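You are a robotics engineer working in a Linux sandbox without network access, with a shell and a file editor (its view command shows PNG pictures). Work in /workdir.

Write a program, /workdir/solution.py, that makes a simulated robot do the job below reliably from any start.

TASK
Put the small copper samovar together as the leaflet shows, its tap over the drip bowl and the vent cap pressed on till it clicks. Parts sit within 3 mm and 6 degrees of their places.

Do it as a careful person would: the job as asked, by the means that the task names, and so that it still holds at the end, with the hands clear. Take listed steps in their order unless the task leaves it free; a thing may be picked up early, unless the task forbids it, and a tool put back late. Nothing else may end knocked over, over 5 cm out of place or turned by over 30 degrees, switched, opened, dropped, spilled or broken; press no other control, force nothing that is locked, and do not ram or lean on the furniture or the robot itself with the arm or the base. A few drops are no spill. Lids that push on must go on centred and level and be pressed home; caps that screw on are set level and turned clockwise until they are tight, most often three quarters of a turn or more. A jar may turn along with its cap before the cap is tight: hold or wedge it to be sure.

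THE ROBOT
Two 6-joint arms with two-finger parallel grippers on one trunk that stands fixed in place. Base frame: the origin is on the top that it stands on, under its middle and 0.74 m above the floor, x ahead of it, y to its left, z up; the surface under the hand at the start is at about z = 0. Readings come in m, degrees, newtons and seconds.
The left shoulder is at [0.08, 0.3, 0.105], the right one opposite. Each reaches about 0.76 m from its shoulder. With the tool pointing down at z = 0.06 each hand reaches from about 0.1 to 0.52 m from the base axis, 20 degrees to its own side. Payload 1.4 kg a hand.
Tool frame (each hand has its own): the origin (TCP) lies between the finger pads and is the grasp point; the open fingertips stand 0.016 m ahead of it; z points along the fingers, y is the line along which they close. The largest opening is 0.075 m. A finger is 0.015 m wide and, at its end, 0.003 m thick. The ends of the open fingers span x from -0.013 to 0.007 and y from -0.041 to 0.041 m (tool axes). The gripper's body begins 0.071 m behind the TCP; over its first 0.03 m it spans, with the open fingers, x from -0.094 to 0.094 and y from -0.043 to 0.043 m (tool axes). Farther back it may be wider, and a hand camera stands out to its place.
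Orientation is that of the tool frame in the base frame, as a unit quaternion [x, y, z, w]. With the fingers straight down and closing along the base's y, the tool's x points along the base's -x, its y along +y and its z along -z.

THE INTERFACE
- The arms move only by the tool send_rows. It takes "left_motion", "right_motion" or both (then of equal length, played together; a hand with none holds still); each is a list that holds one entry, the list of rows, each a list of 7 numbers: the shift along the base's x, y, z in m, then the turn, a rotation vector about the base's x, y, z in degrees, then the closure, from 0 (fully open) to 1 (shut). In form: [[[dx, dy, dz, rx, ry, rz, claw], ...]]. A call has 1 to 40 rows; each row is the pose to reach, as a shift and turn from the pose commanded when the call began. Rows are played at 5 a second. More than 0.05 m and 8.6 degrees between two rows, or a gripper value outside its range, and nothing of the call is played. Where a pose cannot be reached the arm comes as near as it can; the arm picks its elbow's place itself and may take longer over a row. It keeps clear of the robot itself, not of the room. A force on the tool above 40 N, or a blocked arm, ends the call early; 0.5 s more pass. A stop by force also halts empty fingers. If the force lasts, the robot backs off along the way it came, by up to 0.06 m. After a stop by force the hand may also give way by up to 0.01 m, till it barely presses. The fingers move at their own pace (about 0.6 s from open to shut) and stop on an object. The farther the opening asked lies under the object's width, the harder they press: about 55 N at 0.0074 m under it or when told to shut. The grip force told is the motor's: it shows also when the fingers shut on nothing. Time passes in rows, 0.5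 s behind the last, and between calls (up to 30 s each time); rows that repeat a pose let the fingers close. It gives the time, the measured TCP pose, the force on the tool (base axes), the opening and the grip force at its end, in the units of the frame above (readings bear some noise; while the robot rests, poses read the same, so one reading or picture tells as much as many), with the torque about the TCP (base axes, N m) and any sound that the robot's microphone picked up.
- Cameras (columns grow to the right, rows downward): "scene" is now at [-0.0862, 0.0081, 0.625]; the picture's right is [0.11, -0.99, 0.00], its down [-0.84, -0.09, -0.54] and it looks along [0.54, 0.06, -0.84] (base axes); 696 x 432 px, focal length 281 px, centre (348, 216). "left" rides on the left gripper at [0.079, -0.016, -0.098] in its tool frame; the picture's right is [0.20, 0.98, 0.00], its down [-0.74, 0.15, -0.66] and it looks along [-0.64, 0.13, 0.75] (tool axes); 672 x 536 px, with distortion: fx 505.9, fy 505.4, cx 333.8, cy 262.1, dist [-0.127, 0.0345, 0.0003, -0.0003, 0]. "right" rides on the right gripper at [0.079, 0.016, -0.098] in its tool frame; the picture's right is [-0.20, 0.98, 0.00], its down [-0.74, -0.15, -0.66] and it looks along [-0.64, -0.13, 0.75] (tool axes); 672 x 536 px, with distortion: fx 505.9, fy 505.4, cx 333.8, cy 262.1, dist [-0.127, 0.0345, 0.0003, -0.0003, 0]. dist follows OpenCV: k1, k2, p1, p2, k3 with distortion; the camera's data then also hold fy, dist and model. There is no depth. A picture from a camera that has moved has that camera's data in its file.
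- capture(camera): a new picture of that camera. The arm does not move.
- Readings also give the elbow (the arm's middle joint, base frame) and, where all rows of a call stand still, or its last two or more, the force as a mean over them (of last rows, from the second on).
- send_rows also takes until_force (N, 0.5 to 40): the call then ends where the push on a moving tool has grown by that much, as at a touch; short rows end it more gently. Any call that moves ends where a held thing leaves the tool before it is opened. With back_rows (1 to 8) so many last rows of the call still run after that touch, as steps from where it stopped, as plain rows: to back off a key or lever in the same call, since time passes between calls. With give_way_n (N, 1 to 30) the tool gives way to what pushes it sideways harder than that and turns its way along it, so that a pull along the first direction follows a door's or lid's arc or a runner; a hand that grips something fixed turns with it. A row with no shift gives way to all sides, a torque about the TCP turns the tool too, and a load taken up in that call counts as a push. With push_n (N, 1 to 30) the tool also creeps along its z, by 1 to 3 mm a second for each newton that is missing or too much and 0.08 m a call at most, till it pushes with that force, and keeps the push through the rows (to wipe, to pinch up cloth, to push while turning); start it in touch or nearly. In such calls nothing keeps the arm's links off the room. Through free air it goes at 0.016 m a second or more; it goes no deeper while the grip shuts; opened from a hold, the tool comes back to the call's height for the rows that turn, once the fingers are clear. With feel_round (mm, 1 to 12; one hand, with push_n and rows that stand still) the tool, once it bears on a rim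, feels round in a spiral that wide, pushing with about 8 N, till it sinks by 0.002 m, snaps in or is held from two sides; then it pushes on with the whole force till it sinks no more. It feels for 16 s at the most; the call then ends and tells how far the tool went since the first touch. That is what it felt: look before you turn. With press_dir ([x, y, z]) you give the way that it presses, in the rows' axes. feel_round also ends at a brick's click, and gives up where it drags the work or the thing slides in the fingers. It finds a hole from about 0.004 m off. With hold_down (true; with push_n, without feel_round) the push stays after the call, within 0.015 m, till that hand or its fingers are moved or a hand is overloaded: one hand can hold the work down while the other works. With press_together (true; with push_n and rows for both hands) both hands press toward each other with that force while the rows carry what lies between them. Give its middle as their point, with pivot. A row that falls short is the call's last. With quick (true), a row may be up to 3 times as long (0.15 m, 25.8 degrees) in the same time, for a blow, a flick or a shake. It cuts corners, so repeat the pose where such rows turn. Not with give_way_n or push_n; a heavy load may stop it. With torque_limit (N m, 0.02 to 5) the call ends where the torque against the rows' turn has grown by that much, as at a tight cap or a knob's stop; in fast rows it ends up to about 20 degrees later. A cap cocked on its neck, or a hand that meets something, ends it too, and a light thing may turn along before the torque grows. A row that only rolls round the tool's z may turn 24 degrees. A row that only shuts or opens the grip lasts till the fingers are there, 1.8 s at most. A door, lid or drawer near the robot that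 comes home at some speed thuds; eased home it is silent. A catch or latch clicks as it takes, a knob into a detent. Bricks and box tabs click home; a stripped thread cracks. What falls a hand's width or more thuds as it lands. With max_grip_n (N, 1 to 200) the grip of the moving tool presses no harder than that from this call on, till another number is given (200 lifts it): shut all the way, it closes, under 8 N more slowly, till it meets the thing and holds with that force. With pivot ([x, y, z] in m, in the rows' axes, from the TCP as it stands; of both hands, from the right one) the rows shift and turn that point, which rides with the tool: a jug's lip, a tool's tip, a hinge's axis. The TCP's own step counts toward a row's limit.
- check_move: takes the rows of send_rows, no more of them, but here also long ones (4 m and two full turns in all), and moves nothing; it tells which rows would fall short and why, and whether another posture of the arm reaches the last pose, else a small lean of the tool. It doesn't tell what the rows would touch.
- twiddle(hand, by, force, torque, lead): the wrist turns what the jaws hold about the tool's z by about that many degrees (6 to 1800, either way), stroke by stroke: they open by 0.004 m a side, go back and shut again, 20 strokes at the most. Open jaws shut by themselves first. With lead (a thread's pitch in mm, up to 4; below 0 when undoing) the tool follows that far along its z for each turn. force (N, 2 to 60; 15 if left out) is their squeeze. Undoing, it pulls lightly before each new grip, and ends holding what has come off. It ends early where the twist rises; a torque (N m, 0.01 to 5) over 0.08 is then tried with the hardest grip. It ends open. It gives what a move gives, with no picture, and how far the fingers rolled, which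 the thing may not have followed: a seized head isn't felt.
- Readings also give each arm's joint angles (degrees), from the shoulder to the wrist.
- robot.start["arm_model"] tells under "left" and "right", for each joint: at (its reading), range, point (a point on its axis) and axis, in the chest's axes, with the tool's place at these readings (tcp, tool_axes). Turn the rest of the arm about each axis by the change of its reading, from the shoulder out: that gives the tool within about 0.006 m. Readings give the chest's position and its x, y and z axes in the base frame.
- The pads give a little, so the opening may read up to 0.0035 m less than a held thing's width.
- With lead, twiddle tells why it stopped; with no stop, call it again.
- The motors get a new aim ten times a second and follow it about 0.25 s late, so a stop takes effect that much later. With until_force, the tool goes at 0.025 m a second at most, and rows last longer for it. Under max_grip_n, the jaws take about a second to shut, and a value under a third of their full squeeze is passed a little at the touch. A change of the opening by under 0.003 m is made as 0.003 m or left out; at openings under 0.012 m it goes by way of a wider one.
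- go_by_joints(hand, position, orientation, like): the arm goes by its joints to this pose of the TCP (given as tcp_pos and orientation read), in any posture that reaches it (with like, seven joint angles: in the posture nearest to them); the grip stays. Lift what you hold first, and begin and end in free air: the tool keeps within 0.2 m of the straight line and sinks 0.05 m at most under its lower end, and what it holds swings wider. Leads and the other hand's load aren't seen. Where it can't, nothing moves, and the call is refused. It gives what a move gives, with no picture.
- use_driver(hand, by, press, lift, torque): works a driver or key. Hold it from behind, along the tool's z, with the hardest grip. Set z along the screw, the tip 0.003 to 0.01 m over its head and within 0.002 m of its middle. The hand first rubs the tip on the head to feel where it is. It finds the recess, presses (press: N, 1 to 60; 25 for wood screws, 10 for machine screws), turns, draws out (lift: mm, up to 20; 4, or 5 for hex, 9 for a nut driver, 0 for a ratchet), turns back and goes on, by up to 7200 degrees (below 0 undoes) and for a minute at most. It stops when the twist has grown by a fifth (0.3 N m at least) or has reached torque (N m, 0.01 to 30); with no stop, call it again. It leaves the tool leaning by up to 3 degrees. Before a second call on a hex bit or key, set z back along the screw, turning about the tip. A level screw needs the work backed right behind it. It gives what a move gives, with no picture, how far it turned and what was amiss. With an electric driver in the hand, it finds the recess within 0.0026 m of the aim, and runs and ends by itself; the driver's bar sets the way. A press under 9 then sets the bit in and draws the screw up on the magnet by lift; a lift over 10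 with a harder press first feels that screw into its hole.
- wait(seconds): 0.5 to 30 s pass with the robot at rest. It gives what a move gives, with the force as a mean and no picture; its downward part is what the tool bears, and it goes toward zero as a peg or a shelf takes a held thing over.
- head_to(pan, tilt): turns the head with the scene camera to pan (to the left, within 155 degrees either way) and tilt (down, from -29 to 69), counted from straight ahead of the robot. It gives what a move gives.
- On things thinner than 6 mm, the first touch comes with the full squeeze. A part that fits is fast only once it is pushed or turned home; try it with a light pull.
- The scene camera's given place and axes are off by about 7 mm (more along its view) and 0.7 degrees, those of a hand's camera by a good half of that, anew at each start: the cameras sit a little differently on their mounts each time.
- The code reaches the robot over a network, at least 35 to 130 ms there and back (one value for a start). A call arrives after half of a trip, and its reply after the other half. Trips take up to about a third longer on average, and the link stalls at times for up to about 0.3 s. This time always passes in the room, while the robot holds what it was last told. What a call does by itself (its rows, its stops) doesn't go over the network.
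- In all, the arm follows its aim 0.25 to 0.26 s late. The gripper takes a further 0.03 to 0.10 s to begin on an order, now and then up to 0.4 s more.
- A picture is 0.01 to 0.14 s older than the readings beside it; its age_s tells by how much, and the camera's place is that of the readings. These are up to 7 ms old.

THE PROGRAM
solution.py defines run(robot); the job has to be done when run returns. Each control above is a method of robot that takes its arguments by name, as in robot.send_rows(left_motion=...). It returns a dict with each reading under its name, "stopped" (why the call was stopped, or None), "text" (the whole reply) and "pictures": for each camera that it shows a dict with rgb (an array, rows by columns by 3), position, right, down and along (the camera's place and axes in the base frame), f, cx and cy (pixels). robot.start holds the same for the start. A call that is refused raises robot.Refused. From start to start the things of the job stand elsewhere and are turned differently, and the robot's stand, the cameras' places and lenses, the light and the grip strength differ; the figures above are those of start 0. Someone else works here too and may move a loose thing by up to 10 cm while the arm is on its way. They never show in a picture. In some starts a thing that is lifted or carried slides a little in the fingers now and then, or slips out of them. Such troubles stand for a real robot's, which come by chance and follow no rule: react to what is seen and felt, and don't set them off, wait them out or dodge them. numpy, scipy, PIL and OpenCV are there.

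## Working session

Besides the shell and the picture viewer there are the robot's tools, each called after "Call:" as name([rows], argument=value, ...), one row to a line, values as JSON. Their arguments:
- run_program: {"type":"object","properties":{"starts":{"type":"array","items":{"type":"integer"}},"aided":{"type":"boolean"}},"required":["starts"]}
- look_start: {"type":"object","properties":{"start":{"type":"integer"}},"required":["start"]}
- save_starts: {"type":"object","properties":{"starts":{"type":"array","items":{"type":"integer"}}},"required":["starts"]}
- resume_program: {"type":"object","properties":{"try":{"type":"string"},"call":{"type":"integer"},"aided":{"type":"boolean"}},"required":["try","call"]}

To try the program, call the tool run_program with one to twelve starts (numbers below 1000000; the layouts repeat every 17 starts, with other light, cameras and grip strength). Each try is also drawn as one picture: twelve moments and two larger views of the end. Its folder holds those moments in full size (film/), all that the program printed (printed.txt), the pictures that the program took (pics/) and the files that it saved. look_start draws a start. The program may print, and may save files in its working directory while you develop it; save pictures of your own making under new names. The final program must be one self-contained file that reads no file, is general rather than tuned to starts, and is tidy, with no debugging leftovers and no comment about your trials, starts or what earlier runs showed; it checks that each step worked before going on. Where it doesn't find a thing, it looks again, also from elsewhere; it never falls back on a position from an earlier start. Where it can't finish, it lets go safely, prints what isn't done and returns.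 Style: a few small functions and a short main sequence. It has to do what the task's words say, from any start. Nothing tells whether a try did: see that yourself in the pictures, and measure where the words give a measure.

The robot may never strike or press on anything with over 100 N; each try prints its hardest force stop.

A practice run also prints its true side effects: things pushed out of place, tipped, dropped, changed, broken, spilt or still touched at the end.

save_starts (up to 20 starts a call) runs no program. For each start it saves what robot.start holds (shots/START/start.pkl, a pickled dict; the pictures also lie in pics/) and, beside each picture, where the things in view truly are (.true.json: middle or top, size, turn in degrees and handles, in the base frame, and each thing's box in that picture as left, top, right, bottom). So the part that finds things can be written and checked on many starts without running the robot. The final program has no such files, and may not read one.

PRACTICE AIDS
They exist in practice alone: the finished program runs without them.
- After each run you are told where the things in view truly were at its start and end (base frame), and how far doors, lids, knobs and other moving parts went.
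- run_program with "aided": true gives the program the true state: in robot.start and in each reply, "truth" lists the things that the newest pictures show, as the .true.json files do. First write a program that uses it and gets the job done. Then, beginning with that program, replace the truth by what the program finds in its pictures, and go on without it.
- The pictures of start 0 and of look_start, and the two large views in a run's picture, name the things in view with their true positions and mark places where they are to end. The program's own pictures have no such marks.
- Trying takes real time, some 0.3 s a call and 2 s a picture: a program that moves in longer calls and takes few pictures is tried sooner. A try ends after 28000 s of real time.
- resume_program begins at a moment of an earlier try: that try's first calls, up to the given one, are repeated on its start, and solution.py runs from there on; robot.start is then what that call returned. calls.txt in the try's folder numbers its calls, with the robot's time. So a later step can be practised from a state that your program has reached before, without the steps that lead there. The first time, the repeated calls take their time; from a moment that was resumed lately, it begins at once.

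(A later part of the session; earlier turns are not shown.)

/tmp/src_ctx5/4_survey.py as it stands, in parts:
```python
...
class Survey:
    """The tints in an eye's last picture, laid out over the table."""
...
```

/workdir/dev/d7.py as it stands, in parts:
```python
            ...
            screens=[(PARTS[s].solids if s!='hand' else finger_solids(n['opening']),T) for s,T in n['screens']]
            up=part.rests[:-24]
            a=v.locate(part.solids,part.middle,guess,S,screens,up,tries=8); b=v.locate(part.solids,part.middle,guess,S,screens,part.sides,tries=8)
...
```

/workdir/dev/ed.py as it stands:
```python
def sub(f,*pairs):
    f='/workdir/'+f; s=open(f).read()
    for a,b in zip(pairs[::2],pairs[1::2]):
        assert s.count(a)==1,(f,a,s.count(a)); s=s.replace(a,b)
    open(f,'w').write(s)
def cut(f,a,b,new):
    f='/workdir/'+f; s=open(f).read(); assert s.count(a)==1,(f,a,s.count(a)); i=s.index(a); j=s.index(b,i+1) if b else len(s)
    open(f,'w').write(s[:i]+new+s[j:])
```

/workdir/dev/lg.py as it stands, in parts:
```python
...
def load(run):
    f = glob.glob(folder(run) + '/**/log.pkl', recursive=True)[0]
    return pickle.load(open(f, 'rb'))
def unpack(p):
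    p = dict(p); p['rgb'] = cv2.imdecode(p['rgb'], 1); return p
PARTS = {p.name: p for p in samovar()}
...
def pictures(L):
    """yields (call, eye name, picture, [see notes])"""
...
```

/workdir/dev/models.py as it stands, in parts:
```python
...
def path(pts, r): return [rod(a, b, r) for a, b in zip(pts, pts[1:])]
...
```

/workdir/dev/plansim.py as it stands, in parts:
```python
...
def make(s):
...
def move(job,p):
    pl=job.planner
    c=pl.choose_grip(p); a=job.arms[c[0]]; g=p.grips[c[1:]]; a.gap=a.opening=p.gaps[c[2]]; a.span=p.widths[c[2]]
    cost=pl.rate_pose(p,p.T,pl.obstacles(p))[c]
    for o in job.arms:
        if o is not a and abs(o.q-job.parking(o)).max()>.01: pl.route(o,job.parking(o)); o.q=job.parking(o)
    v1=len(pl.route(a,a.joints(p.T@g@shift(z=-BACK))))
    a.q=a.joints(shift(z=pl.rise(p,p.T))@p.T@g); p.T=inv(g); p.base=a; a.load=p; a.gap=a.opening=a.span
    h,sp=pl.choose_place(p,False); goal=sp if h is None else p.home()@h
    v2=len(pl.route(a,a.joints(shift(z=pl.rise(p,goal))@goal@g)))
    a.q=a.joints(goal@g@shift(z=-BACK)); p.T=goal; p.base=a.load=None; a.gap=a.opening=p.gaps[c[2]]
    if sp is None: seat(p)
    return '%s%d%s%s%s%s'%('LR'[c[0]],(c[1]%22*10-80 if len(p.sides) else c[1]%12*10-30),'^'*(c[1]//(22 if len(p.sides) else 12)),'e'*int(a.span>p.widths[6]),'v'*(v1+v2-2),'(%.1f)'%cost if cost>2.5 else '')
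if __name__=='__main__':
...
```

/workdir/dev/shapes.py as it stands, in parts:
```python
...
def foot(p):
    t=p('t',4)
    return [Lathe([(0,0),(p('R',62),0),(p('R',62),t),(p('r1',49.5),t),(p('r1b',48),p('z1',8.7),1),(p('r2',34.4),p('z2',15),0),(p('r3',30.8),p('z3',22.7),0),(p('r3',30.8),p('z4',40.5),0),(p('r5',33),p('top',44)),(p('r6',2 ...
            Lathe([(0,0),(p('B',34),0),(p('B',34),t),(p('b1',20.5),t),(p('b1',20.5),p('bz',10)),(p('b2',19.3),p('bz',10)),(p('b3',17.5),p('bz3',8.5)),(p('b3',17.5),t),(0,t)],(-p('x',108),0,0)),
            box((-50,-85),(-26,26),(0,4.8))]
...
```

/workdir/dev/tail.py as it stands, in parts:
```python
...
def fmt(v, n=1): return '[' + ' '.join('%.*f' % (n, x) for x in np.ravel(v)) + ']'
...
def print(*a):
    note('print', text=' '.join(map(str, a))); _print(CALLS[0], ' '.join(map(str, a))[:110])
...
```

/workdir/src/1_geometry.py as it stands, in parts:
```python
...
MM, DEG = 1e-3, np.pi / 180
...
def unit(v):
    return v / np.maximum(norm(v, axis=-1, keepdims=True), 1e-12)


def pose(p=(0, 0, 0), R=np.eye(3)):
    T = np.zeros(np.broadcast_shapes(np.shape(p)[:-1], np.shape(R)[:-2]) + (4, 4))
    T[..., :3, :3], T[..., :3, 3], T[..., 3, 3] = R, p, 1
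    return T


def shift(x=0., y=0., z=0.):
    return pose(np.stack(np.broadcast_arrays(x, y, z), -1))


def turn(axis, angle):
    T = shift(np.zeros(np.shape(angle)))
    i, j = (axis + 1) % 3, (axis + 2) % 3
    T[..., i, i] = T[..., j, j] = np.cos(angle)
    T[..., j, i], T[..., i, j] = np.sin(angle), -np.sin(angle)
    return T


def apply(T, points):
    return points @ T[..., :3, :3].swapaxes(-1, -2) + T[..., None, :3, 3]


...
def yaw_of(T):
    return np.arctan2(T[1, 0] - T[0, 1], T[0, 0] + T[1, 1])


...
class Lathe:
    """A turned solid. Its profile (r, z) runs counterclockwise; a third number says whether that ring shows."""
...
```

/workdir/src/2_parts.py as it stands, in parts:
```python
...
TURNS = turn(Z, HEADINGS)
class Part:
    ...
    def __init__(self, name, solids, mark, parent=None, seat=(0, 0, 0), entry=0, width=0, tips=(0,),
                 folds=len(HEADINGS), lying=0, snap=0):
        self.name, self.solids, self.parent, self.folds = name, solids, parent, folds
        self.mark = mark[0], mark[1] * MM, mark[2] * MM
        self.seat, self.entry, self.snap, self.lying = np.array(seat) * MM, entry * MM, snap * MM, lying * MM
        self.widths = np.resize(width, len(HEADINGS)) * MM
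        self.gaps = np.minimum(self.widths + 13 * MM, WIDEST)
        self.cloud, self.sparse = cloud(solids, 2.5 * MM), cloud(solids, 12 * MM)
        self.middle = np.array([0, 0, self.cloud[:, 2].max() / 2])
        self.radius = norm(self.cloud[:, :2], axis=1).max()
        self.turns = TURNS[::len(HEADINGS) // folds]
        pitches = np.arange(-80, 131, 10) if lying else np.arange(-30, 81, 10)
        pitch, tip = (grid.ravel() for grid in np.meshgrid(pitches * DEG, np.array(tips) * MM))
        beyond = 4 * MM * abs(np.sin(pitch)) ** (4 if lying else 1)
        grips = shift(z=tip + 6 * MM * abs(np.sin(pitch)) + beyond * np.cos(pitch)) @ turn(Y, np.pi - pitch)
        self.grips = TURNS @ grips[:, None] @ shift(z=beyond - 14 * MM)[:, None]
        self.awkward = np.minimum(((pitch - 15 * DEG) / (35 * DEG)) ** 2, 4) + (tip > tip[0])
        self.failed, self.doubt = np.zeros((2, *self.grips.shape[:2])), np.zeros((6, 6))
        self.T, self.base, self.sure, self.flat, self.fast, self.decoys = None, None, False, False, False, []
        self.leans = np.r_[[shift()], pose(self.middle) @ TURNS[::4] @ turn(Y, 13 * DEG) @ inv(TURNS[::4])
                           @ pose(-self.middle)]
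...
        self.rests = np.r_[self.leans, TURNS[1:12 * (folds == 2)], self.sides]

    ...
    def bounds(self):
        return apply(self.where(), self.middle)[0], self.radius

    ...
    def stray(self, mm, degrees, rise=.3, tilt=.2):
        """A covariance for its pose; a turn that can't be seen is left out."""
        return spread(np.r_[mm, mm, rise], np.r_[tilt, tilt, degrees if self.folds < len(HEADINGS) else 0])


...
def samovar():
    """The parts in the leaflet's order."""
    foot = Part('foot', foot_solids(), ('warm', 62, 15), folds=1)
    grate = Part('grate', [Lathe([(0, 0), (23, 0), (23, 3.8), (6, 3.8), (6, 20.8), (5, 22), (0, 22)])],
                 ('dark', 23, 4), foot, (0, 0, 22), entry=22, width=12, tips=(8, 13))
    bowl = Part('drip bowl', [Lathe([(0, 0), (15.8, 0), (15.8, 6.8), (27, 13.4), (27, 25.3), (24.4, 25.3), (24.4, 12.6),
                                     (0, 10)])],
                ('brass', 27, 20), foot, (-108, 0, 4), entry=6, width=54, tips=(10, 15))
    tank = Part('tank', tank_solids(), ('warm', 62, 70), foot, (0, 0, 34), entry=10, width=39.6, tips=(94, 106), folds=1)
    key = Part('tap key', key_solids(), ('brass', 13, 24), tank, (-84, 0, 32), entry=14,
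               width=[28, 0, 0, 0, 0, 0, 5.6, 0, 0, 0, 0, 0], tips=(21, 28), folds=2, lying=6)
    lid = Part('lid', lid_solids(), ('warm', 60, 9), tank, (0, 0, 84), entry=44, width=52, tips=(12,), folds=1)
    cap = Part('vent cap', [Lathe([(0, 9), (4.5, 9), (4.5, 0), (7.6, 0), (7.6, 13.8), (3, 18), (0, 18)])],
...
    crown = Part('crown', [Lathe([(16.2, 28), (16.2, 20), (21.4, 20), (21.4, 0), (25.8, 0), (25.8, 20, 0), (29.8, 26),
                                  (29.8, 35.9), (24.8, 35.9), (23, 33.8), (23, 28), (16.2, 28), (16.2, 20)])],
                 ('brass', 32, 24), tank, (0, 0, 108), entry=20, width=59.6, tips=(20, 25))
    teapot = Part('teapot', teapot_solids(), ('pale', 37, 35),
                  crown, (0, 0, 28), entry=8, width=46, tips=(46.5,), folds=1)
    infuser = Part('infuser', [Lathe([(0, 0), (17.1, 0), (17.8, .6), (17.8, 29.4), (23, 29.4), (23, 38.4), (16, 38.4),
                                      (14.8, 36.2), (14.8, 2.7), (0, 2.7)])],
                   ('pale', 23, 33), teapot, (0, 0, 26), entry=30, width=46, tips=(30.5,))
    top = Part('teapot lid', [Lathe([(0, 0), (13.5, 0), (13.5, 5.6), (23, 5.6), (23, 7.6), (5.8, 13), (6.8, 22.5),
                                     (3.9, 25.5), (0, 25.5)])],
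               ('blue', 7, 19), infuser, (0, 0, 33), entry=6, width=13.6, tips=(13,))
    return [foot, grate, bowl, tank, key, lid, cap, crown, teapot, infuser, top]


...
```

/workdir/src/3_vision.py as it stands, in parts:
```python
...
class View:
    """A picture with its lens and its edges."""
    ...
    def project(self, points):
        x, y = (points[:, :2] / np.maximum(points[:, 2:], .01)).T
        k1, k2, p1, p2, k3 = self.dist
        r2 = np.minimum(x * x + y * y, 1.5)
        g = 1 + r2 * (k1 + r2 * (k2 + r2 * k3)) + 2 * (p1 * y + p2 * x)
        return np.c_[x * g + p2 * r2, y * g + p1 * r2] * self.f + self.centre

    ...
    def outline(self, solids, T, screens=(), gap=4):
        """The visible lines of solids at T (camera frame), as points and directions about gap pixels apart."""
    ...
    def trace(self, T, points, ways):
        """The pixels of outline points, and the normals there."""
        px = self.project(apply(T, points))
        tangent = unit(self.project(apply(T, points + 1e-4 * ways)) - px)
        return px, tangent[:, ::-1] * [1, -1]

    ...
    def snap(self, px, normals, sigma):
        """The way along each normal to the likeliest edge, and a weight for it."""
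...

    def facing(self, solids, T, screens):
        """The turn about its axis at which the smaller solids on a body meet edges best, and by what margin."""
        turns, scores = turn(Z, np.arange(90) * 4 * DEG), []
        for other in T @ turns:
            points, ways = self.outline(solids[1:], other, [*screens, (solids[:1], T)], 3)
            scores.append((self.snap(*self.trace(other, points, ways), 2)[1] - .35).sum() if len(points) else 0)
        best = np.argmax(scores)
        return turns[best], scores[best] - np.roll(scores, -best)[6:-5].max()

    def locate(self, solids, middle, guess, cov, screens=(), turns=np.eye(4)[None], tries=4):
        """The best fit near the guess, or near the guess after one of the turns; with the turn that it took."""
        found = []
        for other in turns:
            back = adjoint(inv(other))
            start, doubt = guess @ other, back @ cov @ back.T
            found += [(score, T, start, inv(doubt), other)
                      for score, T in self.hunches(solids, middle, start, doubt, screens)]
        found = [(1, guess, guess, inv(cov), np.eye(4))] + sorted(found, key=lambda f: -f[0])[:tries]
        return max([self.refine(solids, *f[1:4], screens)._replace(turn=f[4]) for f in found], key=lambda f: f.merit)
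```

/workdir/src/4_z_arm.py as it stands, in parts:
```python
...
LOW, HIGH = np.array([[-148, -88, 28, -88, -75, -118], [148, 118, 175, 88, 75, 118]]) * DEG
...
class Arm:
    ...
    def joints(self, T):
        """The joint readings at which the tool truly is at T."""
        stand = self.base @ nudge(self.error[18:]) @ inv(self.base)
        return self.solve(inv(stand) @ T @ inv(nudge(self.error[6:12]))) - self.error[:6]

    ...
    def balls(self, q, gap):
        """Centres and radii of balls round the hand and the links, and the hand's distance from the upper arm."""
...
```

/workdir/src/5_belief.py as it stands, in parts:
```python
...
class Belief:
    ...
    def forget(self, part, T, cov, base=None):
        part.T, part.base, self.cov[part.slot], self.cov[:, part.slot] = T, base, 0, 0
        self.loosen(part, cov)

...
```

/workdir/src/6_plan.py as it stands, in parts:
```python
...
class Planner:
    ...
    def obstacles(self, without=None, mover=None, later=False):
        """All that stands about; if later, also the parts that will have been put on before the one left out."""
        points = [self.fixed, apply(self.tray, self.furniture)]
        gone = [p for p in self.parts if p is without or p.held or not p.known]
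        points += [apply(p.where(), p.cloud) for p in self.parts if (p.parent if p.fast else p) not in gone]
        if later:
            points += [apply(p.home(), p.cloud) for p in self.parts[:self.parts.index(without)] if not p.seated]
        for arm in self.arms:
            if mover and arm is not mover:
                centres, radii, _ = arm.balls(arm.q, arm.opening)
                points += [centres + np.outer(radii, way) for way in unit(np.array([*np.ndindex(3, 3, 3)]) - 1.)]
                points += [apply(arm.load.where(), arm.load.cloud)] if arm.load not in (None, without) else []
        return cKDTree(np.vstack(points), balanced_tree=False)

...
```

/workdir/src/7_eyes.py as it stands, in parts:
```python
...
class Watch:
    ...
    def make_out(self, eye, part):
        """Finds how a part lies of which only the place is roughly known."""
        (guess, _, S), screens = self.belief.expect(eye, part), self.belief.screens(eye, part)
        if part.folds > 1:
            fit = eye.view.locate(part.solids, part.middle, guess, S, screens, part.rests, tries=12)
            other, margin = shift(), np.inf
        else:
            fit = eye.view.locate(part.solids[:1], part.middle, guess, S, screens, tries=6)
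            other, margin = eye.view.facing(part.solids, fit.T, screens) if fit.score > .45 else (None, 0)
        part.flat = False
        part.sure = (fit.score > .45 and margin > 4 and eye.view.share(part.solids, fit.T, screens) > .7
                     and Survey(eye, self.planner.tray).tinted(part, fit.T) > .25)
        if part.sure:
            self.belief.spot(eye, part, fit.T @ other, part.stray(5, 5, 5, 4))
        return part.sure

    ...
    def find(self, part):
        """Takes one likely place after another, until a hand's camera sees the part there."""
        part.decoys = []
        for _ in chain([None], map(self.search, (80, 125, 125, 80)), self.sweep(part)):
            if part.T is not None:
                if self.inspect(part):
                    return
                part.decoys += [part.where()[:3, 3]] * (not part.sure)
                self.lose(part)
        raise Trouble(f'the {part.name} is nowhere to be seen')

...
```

```bash
cd /workdir/dev; export OMP_NUM_THREADS=1; python3 - <<'E'
from ed import *
sub('src/2_parts.py',"""[Lathe([(0, 9), (4.5, 9), (4.5, 0), (7.6, 0), (7.6, 13.8), (3, 18), (0, 18)])],
""","""[Lathe([(0, 9), (4.3, 9, 0), (4.3, 1.5, 1), (5.6, 0, 0), (7.6, 0), (7.6, 13.8), (3, 18),
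                                   (0, 18)])],
""",
"self.rests = np.r_[self.leans, TURNS[1:12 * (folds == 2)], self.sides]","self.rests = np.r_[self.leans, TURNS[1:12 * (folds == 2)]]",
"np.arange(-80, 131, 10) if lying","np.arange(-80, 151, 10) if lying")
cut('src/3_vision.py',"    def facing(self","    def locate",'''    def facing(self, solids, T, screens, angles=np.arange(90) * 4 * DEG):
        """The turn about its axis at which the smaller solids on a body meet edges best, and by what margin."""
        turns, scores = turn(Z, angles), []
        for other in T @ turns:
            points, ways = self.outline(solids[1:], other, [*screens, (solids[:1], T)], 3)
            scores.append((self.snap(*self.trace(other, points, ways), 2)[1] - .35).sum() if len(points) else 0)
        best = np.argmax(scores)
        rivals = np.cos(angles - angles[best]) < np.cos(np.ptp(angles) / 16)
        return turns[best], scores[best] - np.max(scores, where=rivals, initial=0)

''')
sub('src/7_eyes.py',"""            fit = eye.view.locate(part.solids, part.middle, guess, S, screens, part.rests, tries=12)
            other, margin = shift(), np.inf
""","""            fit, lying = (eye.view.locate(part.solids, part.middle, guess, S, screens, turns, tries=8)
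                          for turns in (part.rests, part.sides))
            fit, other, margin = lying if lying.merit > fit.merit + 2 else fit, shift(), np.inf
""",
"""        part.decoys = []
        for _ in""","""        part.decoys = []
        if part.known and part.lying:
            self.belief.forget(part, pose(part.bounds()[0] - part.middle), part.stray(4, 3, 3, 2))
            part.sure = False
        for _ in""")
sub('src/6_plan.py',"""                points += [centres + np.outer(radii, way) for way in unit(np.array([*np.ndindex(3, 3, 3)]) - 1.)]
""","""                points += [centres + np.outer(radii + .03, way) for way in unit(np.array([*np.ndindex(3, 3, 3)]) - 1.)]
""")
sub('dev/plansim.py',"c[1]%22*10-80","c[1]%24*10-80","(22 if","(24 if")
sub('dev/d7.py',"up=part.rests[:-24]","up=part.rests")
E
cat > /tmp/t.py <<'E'
import sys; sys.path.insert(0,'/workdir/dev')
from plansim import *
job=make(16); pl=job.planner; L=load('021_start33')
for e in L:
    if e[0]=='note' and 'poses' in e[3] and e[1]<=219: poses=e[3]['poses']
    if e[0]=='note' and e[2]=='see' and e[3]['eye']!='scene': job.arms[e[3]['eye']=='right'].error=e[3]['error']
    if e[0]=='note' and e[2]=='see' and e[3]['eye']=='scene': sc=e[3]
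for p in job.parts: p.T=poses[p.name]
pic=[p for c,eye,p,n in pictures(L) if eye=='scene'][-1]
job.head.view=View(unpack(pic)); job.head.error=sc['error']; pl.tray=Survey(job.head).tray
print('tray',fmt(pl.tray[:3,3]/MM),yaw_of(pl.tray)/DEG,'foot',fmt(job.foot.T[:3,3]/MM),yaw_of(job.foot.T)/DEG)
cap=job.parts[6]; tree=pl.obstacles(cap)
print(np.round(cap.T,3), 'in tray', fmt(apply(inv(pl.tray)@cap.T,cap.middle)/MM))
for a in job.arms:
    tools=cap.T@cap.grips
    q=a.joints(tools); slack=np.minimum(q-LOW,HIGH-q).min(-1)
    for g in range(len(cap.grips)):
        for h in range(24):
            if slack[g,h]>2*DEG:
                c,r,_=a.balls(q[g,h],cap.gaps[h]); d=tree.query(c)[0]-r; f=c[:,2]-r
                if d.min()>-.008 and f.min()>-.001: print(a.name[0],g%24*10-80,g//24,h*15,'slack %.0f'%(slack[g,h]/DEG),'room %.1f floor %.1f'%(d.min()/MM,f.min()/MM),'ball',d.argmin(),fmt(c[d.argmin()]/MM,0))
E
python3 /tmp/t.py; python3 - <<'E'
import json
for t in json.load(open('/workdir/shots/16/pics/000_scene.true.json'))['things']:
    if t['name'] in ('green tray','samovar leaflet'): print(t)
E
```

```text
tray [384.8 102.4 0.0] -1.0050888061523435 foot [409.1 102.1 6.3] -1.0586624531645388
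[[-0.007  0.138  0.99   0.567]
 [ 0.007  0.99  -0.138 -0.084]
 [-1.     0.006 -0.007  0.008]
 [ 0.     0.     0.     1.   ]] in tray [194.8 -183.8 7.5]
r 120 0 0 slack 31 room -5.0 floor 1.8 ball 16 [589 -62 66]
r 130 0 0 slack 50 room 0.7 floor 2.1 ball 16 [578 -60 68]
r 120 1 0 slack 30 room -5.7 floor 1.8 ball 17 [585 -112 66]
r 130 1 0 slack 49 room -1.6 floor 2.1 ball 16 [581 -60 68]
{'name': 'green tray', 'centre': [0.38, 0.11, 0.01], 'size': [0.62, 0.33, 0.02], 'yaw': -90.0, 'tilt': 0, 'foot_top_z': [0.0, 0.02], 'box': [206, 135, 489, 286]}
{'name': 'samovar leaflet', 'centre': [0.698, 0.115, 0.193], 'size': [0.42, 0.193, 0.265], 'yaw': -91.0, 'tilt': 0, 'foot_top_z': [0.06, 0.325], 'box': [285, 0, 477, 125]}
```

```bash
cd /workdir/dev; export OMP_NUM_THREADS=1; cat > /tmp/t2.py <<'E'
import sys; sys.path.insert(0,'/workdir/dev')
from lg import *
ims=[]
for d,calls in (('019_start33',(49,)),('021_start33',(46,))):
  for c,eye,p,notes in pictures(load(d)):
    if c in calls:
        n=[n for n in notes if n['part']=='vent cap'][-1]; pic=unpack(p); v=View(pic)
        T=inv(n['camera'])@pose(apply(n['where'],PARTS['vent cap'].middle)[0]*[1,1,0])@turn(Z,-1.5*DEG)@shift(-.191,0,0)
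        cc=v.project(apply(T,np.array([[.191,0,.02]])))[0]; k=3; M=np.array([[k,0,330-k*cc[0]],[0,k,330-k*cc[1]]])
        im=cv2.warpAffine(pic['rgb'][...,::-1].copy(),M,(660,660),flags=cv2.INTER_CUBIC)
        for x,z,col in ((205,0,(0,0,255)),(210,0,(0,255,255)),(205,60,(255,0,0)),(210,60,(255,255,0)),(165,15,(0,255,0)),(157,15,(0,255,0))):
            for u in v.project(apply(T,np.array([(x,y,z) for y in range(-60,60,4)])*MM))@M[:,:2].T+M[:,2]: cv2.circle(im,(int(u[0]),int(u[1])),2,col,-1)
        ims.append(im[::-1,::-1])
cv2.imwrite('/tmp/a.png',np.hstack(ims))
E
python3 /tmp/t2.py
```

```text
(no output)
```

View /tmp/a.png

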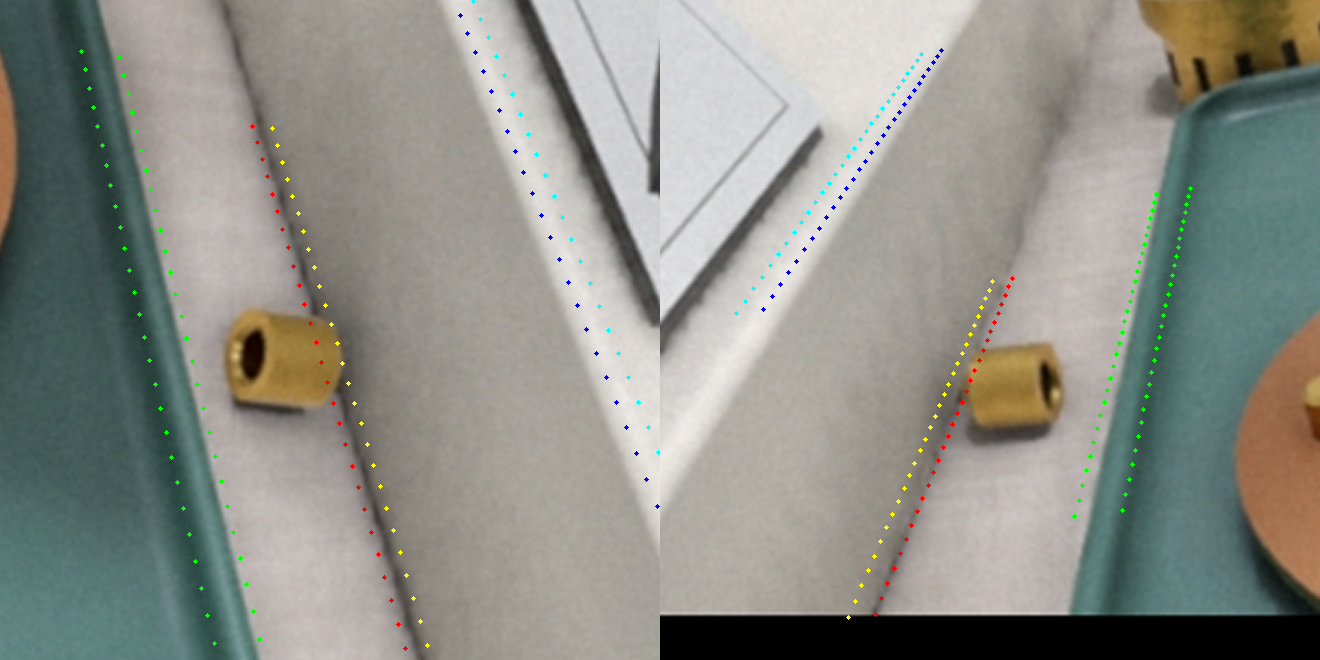

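```bash
cd /workdir; wc -l src/*.py; cat src/1_geometry.py src/2_parts.py
```

```text
  204 src/1_geometry.py
  158 src/2_parts.py
  149 src/3_vision.py
   73 src/4_survey.py
  184 src/4_z_arm.py
  138 src/5_belief.py
  205 src/6_plan.py
  209 src/7_eyes.py
  235 src/8_job.py
   13 src/9_main.py
 1568 total
"""Puts the small copper samovar together, in the order of its leaflet.

Every part has a small solid model whose outline is fitted to the pictures. One Kalman filter holds where the parts
are and how far each arm and hand camera lies from its readings. A planner picks the hand, the grip and the way.
Lengths are in m (models in mm), angles in radians, and poses are 4 x 4 matrices in the base frame.
"""
from collections import namedtuple
from contextlib import suppress
from itertools import chain, product

import cv2
import numpy as np
from numpy.linalg import inv, norm
from scipy.linalg import block_diag
from scipy.sparse.csgraph import dijkstra
from scipy.spatial import ConvexHull, cKDTree
from scipy.spatial.transform import Rotation

MM, DEG = 1e-3, np.pi / 180
X, Y, Z = range(3)


class Trouble(Exception):
    """A step did not work out."""


# ---------------------------------------------------------------- poses

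def unit(v):
    return v / np.maximum(norm(v, axis=-1, keepdims=True), 1e-12)


def pose(p=(0, 0, 0), R=np.eye(3)):
    T = np.zeros(np.broadcast_shapes(np.shape(p)[:-1], np.shape(R)[:-2]) + (4, 4))
    T[..., :3, :3], T[..., :3, 3], T[..., 3, 3] = R, p, 1
    return T


def shift(x=0., y=0., z=0.):
    return pose(np.stack(np.broadcast_arrays(x, y, z), -1))


def turn(axis, angle):
    T = shift(np.zeros(np.shape(angle)))
    i, j = (axis + 1) % 3, (axis + 2) % 3
    T[..., i, i] = T[..., j, j] = np.cos(angle)
    T[..., j, i], T[..., i, j] = np.sin(angle), -np.sin(angle)
    return T


def apply(T, points):
    return points @ T[..., :3, :3].swapaxes(-1, -2) + T[..., None, :3, 3]


def nudge(step):
    """The pose for a shift and a rotation vector; twist undoes it."""
    return pose(step[..., :3], Rotation.from_rotvec(step[..., 3:]).as_matrix())


def twist(T):
    return np.concatenate([T[..., :3, 3], Rotation.from_matrix(T[..., :3, :3]).as_rotvec()], -1)


def adjoint(T):
    """Carries small twists out of the frame T."""
    R = T[:3, :3]
    return np.block([[R, np.cross(T[:3, 3], R.T).T], [0 * R, R]])


def spread(mm, degrees):
    """The covariance of a pose, from its standard deviations."""
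    return np.diag(np.r_[np.ones(3) * mm * MM, np.ones(3) * degrees * DEG] ** 2)


def yaw_of(T):
    return np.arctan2(T[1, 0] - T[0, 1], T[0, 0] + T[1, 1])


def tilt_of(T):
    return np.arccos(np.clip(T[..., 2, 2], -1, 1))


def upright(T):
    return pose(T[:3, 3]) @ turn(Z, yaw_of(T))


# ---------------------------------------------------------------- solids

def ring(radius, step):
    a = np.linspace(0, 2 * np.pi, max(8, int(2 * np.pi * radius / step)), endpoint=False)
    return np.c_[np.cos(a), np.sin(a), 0 * a]


def between(a, b, step):
    n = max(1, round(norm(b - a) / step))
    return a + np.outer((np.arange(n) + .5) / n, b - a)


class Lathe:
    """A turned solid. Its profile (r, z) runs counterclockwise; a third number says whether that ring shows."""

    def __init__(self, profile, at=(0, 0, 0), axis=(0, 0, 1)):
        self.rz = np.array([p[:2] for p in profile]) * MM
        z = unit(np.array(axis, float))
        x = unit(np.cross([0, 1, 0] if abs(z[1]) < .9 else [0, 0, 1], z))
        self.T = pose(np.array(at) * MM, np.c_[x, np.cross(z, x), z])
        self.back = inv(self.T)
        self.run = np.diff(self.rz, axis=0)
        self.normal = unit(self.run[:, ::-1] * [1, -1])
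        bend = (self.normal[1:] * self.normal[:-1]).sum(1)
        self.shows = [p[2] if len(p) > 2 else b < .82 for p, b in zip(profile[1:], bend)]

    def cloud(self, step):
        rings = np.vstack([self.rz] + [between(a, b, step) for a, b in zip(self.rz, self.rz[1:])])
        return apply(self.T, np.vstack([ring(r, step) * r + [0, 0, z] for r, z in rings]))

    def edges(self, eye, step):
        """Points and directions of the lines that face the eye."""
        e = apply(self.back, eye)[0]
        points, ways = [], []
        for i, (r, z) in enumerate(self.rz[1:-1]):
            u = ring(r, step)
            a, b = (nr * (u @ e - r) + nz * (e[2] - z) > 0 for nr, nz in self.normal[i:i + 2])
            u = u[a | b if self.shows[i] else a ^ b]
            points.append(u * r + [0, 0, z])
            ways.append(u[:, [1, 0, 2]] * [-1, 1, 0])
        for (r, z), (dr, dz), (nr, nz) in zip(self.rz, self.run, self.normal):
            cos = (nr * r + nz * (z - e[2])) / max(nr * norm(e[:2]), 1e-9)
            if nr > .05 and abs(cos) < .97 and np.hypot(dr, dz) > step / 2:
                for a in np.arctan2(e[1], e[0]) + np.arccos(cos) * np.array([1, -1]):
                    u = np.array([np.cos(a), np.sin(a), 0])
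                    start, way = r * u + [0, 0, z], dr * u + [0, 0, dz]
                    points.append(between(start, start + way, step))
                    ways.append(unit(way) + 0 * points[-1])
        return apply(self.T, np.vstack(points)), np.vstack(ways) @ self.T[:3, :3].T

    def hit(self, eye, points):
        """How far along each ray from the eye to a point the solid is first met (1 is at the point)."""
        e = apply(self.back, eye)[0]
        v = (apply(self.back, points) - e)[:, None]
        (nr, nz), (r0, z0) = self.normal.T, self.rz[:-1].T
        k0, k1 = nr * r0 - nz * (e[2] - z0), -nz * v[..., 2]
        a = nr ** 2 * (v[..., :2] ** 2).sum(-1) - k1 ** 2
        b = nr ** 2 * (v[..., :2] @ e[:2]) - k0 * k1
        root = np.sqrt(np.maximum(b * b - a * (nr ** 2 * (e[:2] @ e[:2]) - k0 ** 2), 0))
        t = np.array([-b + root, -b - root]) / np.where(abs(a) < 1e-14, 1e-14, a)
        met = e + t[..., None] * v
        dr, dz = np.hypot(met[..., 0], met[..., 1]) - r0, met[..., 2] - z0
        along = (dr * self.run[:, 0] + dz * self.run[:, 1]) / (self.run ** 2).sum(1)
        real = (t > 0) & (along >= 0) & (along <= 1) & (abs(nr * dr + nz * dz) < 1e-6)
        return np.where(real, t, np.inf).min((0, 2))


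class Block:
    """The convex hull of some corners; one that isn't drawn only hides what lies behind it."""

    def __init__(self, corners, drawn=True):
        hull = ConvexHull(np.array(corners) * MM)
        self.corners, self.faces, self.planes = hull.points, hull.simplices, hull.equations
        self.lines = [(np.delete(face, k), i, j) for i, face in enumerate(self.faces)
                      for k, j in enumerate(hull.neighbors[i])
                      if drawn and i < j and self.planes[i, :3] @ self.planes[j, :3] < .9995]

    def cloud(self, step):
        faces = self.corners[self.faces]
        return np.vstack([self.corners] + [between(a, p, step) for a, b, c in faces for p in between(b, c, step)])

    def edges(self, eye, step):
        front = self.planes @ np.r_[eye, 1] > 0
        points, ways = [np.zeros((0, 3))], [np.zeros((0, 3))]
        for (a, b), i, j in self.lines:
            if front[i] ^ front[j] or front[i] and self.planes[i, :3] @ self.planes[j, :3] < .5:
                points.append(between(self.corners[a], self.corners[b], step))
                ways.append(unit(self.corners[b] - self.corners[a]) + 0 * points[-1])
        return np.vstack(points), np.vstack(ways)

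    def hit(self, eye, points):
        rate = (points - eye) @ self.planes[:, :3].T
        t = -(self.planes @ np.r_[eye, 1]) / np.where(abs(rate) < 1e-12, 1e-12, rate)
        enter, leave = np.where(rate < 0, t, -np.inf).max(1), np.where(rate >= 0, t, np.inf).min(1)
        return np.where((enter < leave) & (enter > 0), enter, np.inf)


def box(xs, ys, zs, drawn=False):
    return Block([(x, y, z) for x in xs for y in ys for z in zs], drawn)


def tube(radius, *path):
    lengths = norm(np.diff(path, axis=0), axis=1)
    return [Lathe([(0, 0), (radius, 0, 0), (radius, n, 0), (0, n)], a, np.subtract(b, a))
            for a, b, n in zip(path, path[1:], lengths)]


def hidden(solids, eye, points):
    limit = 1 - .7 * MM / norm(points - eye, axis=1)
    return np.any([solid.hit(eye, points) < limit for solid in solids], 0)


def cloud(solids, step):
    """Points on the surface, about one in each cube of that size."""
    points = np.vstack([solid.cloud(step) for solid in solids])
    return points[np.unique(np.round(points / step), axis=0, return_index=True)[1]]


# ---------------------------------------------------------------- the samovar's parts

TRAY_FLOOR, WIDEST = 6 * MM, 75 * MM
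HEADINGS = np.arange(24) * 15 * DEG
TURNS = turn(Z, HEADINGS)


class Part:
    """A part's frame stands at the middle of its underside; on the finished samovar all x axes point to the back.

    Its mark is a patch of colour: a tint, a radius and a height. It sits at seat on its parent and first meets it
    entry above that; from there it may still have to snap down. It is taken across width (for each of the HEADINGS,
    0 where it can't be), with the fingertips at one of the heights in tips. It is the same after each 1 / folds of a
    turn, and if it can lie on its side, its axis is then lying high.
    """

    def __init__(self, name, solids, mark, parent=None, seat=(0, 0, 0), entry=0, width=0, tips=(0,),
                 folds=len(HEADINGS), lying=0, snap=0):
        self.name, self.solids, self.parent, self.folds = name, solids, parent, folds
        self.mark = mark[0], mark[1] * MM, mark[2] * MM
        self.seat, self.entry, self.snap, self.lying = np.array(seat) * MM, entry * MM, snap * MM, lying * MM
        self.widths = np.resize(width, len(HEADINGS)) * MM
        self.gaps = np.minimum(self.widths + 13 * MM, WIDEST)
        self.cloud, self.sparse = cloud(solids, 2.5 * MM), cloud(solids, 12 * MM)
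        self.middle = np.array([0, 0, self.cloud[:, 2].max() / 2])
        self.radius = norm(self.cloud[:, :2], axis=1).max()
        self.turns = TURNS[::len(HEADINGS) // folds]
        pitches = np.arange(-80, 151, 10) if lying else np.arange(-30, 81, 10)
        pitch, tip = (grid.ravel() for grid in np.meshgrid(pitches * DEG, np.array(tips) * MM))
        beyond = 4 * MM * abs(np.sin(pitch)) ** (4 if lying else 1)
        grips = shift(z=tip + 6 * MM * abs(np.sin(pitch)) + beyond * np.cos(pitch)) @ turn(Y, np.pi - pitch)
        self.grips = TURNS @ grips[:, None] @ shift(z=beyond - 14 * MM)[:, None]
        self.awkward = np.minimum(((pitch - 15 * DEG) / (35 * DEG)) ** 2, 4) + (tip > tip[0])
        self.failed, self.doubt = np.zeros((2, *self.grips.shape[:2])), np.zeros((6, 6))
        self.T, self.base, self.sure, self.flat, self.fast, self.decoys = None, None, False, False, False, []
        self.leans = np.r_[[shift()], pose(self.middle) @ TURNS[::4] @ turn(Y, 13 * DEG) @ inv(TURNS[::4])
                           @ pose(-self.middle)]
        self.sides = TURNS[:24 * (lying > 0)] @ shift(z=self.lying) @ turn(Y, np.pi / 2) @ pose(-self.middle)
        self.rests = np.r_[self.leans, TURNS[1:12 * (folds == 2)]]

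    def where(self):
        """Its pose T counts from its base: the arm that holds it, the parent that it sits on, or nothing."""
        return self.base.where() @ self.T if self.base else self.T

    def bounds(self):
        return apply(self.where(), self.middle)[0], self.radius

    @property
    def known(self):
        return self.T is not None and (not self.fast or self.parent.known)

    @property
    def held(self):
        return self.base not in (None, self.parent)

    @property
    def seated(self):
        return self.base is self.parent

    @property
    def done(self):
        return self.seated and not self.snap

    def home(self):
        """Where it belongs: on its parent as that now stands, and turned like the foot."""
        if not self.parent:
            return upright(self.T)
        under = self.parent.home()
        return pose(apply(self.parent.where() if self.parent.seated else under, self.seat)[0], under[:3, :3])

    def stray(self, mm, degrees, rise=.3, tilt=.2):
        """A covariance for its pose; a turn that can't be seen is left out."""
        return spread(np.r_[mm, mm, rise], np.r_[tilt, tilt, degrees if self.folds < len(HEADINGS) else 0])


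def foot_solids():
    return [Lathe([(0, 0), (62, 0), (62, 3.3), (49.2, 3.3), (48, 8.1, 1), (34.2, 14.9, 0), (31.2, 21.8, 0),
                   (31.2, 41.1, 0), (33, 43.4), (25.8, 43.4, 1), (24.3, 41.6, 1), (24.3, 22), (0, 22)]),
            Lathe([(0, 0), (34, 0), (34, 3.3), (20.3, 3.3), (20.3, 9.1), (19.8, 9.1), (17.6, 7.5), (17.6, 3.3),
                   (0, 3.3)], (-108, 0, 0)),
            box((-50, -85), (-26, 26), (0, 4.8))]


def tank_solids():
    solids = [Lathe([(0, 0), (24.2, 0), (24.2, 5), (44.2, 19.3, 0), (53.4, 35.9, 0), (56.1, 53, 0), (56.1, 79.2),
                     (58.6, 79.2), (58.6, 89.5), (54.9, 89.5), (54.9, 50), (40, 25), (19.8, 25), (19.8, 125.5, 0),
                     (16.7, 127.6, 1), (16.7, 60), (0, 60)]),
              Lathe([(0, 25.3), (9.8, 25.3), (9.8, 45.1), (6.2, 45.1, 1), (5, 43.7, 1), (5, 32), (0, 32)], (-84, 0, 0)),
              *tube(3.9, (-50, 0, 36.1), (-78, 0, 36.1)),
              *tube(3.7, (-90, 0, 33.3), (-101.6, 0, 30.9), (-107.2, 0, 27.9), (-107.2, 0, 16.2))]
    for y in (1, -1):
        solids.append(Lathe([(0, -19), (5.5, -19), (5.5, 19), (0, 19)], (0, 78.9 * y, 76.7), (1, 0, 0)))
        for x in (17, -17):
            solids += tube(2.2, (x, 53 * y, 55.1), (x, 74.6 * y, 59.7), (x, 78.9 * y, 73))
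    return solids


def key_solids():
    corners = np.arange(7) * 2 * np.pi / 7
    return [Lathe([(0, 0), (3.6, 0), (4.5, 1.8), (4.5, 14), (8.9, 14), (8.9, 16.9), (3, 19.9), (0, 19.9)]),
            Block([(x, 14.6 * np.sin(a), 30.8 + 12.6 * np.cos(a)) for x in (-2.8, 2.8) for a in corners])]


def lid_solids():
    knob = [(0, 8), (2.4, 8), (6.7, 15.8, 0), (7, 22.1), (2.8, 26.3), (0, 26.3)]
    return [Lathe([(20.5, 23.4), (20.5, 0), (54, 0), (54, 5.4), (60, 5.4), (60, 8.4), (26, 10.4), (26, 23.4),
                   (20.5, 23.4), (20.5, 0)]),
            Lathe(knob, (0, 47, 0)), Lathe(knob, (0, -47, 0)),
            Lathe([(0, 8), (4, 8), (4, 16.7), (0, 16.7)], (43, 0, 0))]


def teapot_solids():
    return [Lathe([(0, 0), (22, 0), (22, 7.7), (30.6, 15.3, 0), (36.7, 23, 1), (36.6, 31.4, 1), (34, 39.3, 0),
                   (23, 45.3), (23, 51.2, 1), (23, 54.6, 1), (23, 55.4, 0), (19.6, 55.4), (18.5, 54, 0), (18.5, 43.6),
                   (30, 30), (0, 12)]),
            *tube(4.4, (0, 33, 22.3), (0, 49.7, 29.6), (0, 54.3, 45.3), (0, 62, 51.3)),
            *tube(3.9, (0, -28, 41), (0, -51.5, 45.3), (0, -58.9, 40.3), (0, -60.2, 29.5), (0, -55.1, 21.5),
                  (0, -33, 17.4))]


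def samovar():
    """The parts in the leaflet's order."""
    foot = Part('foot', foot_solids(), ('warm', 62, 15), folds=1)
    grate = Part('grate', [Lathe([(0, 0), (23, 0), (23, 3.8), (6, 3.8), (6, 20.8), (5, 22), (0, 22)])],
                 ('dark', 23, 4), foot, (0, 0, 22), entry=22, width=12, tips=(8, 13))
    bowl = Part('drip bowl', [Lathe([(0, 0), (15.8, 0), (15.8, 6.8), (27, 13.4), (27, 25.3), (24.4, 25.3), (24.4, 12.6),
                                     (0, 10)])],
                ('brass', 27, 20), foot, (-108, 0, 4), entry=6, width=54, tips=(10, 15))
    tank = Part('tank', tank_solids(), ('warm', 62, 70), foot, (0, 0, 34), entry=10, width=39.6, tips=(94, 106), folds=1)
    key = Part('tap key', key_solids(), ('brass', 13, 24), tank, (-84, 0, 32), entry=14,
               width=[28, 0, 0, 0, 0, 0, 5.6, 0, 0, 0, 0, 0], tips=(21, 28), folds=2, lying=6)
    lid = Part('lid', lid_solids(), ('warm', 60, 9), tank, (0, 0, 84), entry=44, width=52, tips=(12,), folds=1)
    cap = Part('vent cap', [Lathe([(0, 9), (4.3, 9, 0), (4.3, 1.5, 1), (5.6, 0, 0), (7.6, 0), (7.6, 13.8), (3, 18),
                                   (0, 18)])],
               ('brass', 8, 11), lid, (43, 0, 12), entry=5, width=15.2, tips=(4, 7), lying=7.6, snap=3)
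    crown = Part('crown', [Lathe([(16.2, 28), (16.2, 20), (21.4, 20), (21.4, 0), (25.8, 0), (25.8, 20, 0), (29.8, 26),
                                  (29.8, 35.9), (24.8, 35.9), (23, 33.8), (23, 28), (16.2, 28), (16.2, 20)])],
                 ('brass', 32, 24), tank, (0, 0, 108), entry=20, width=59.6, tips=(20, 25))
    teapot = Part('teapot', teapot_solids(), ('pale', 37, 35),
                  crown, (0, 0, 28), entry=8, width=46, tips=(46.5,), folds=1)
    infuser = Part('infuser', [Lathe([(0, 0), (17.1, 0), (17.8, .6), (17.8, 29.4), (23, 29.4), (23, 38.4), (16, 38.4),
                                      (14.8, 36.2), (14.8, 2.7), (0, 2.7)])],
                   ('pale', 23, 33), teapot, (0, 0, 26), entry=30, width=46, tips=(30.5,))
    top = Part('teapot lid', [Lathe([(0, 0), (13.5, 0), (13.5, 5.6), (23, 5.6), (23, 7.6), (5.8, 13), (6.8, 22.5),
                                     (3.9, 25.5), (0, 25.5)])],
               ('blue', 7, 19), infuser, (0, 0, 33), entry=6, width=13.6, tips=(13,))
    return [foot, grate, bowl, tank, key, lid, cap, crown, teapot, infuser, top]


def furniture():
    """The tray's rim, the wooden block on it, and the ledge with the leaflet, from the tray's middle."""
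    rim = [box((x - 4, x + 4), (-310, 310), (0, 15)) for x in (-161, 161)]
    rim += [box((-165, 165), (y - 4, y + 4), (0, 15)) for y in (-306, 306)]
    leaflet = Block([(x, y, z) for x, z in ((225, 60), (245, 60), (420, 325)) for y in (-260, 260)])
    return np.vstack([cloud(rim + [box((-129, -91), (-144, -107), (0, 21))], 3 * MM),
                      cloud([box((205, 260), (-600, 600), (0, 65)), leaflet], 12 * MM)])
```

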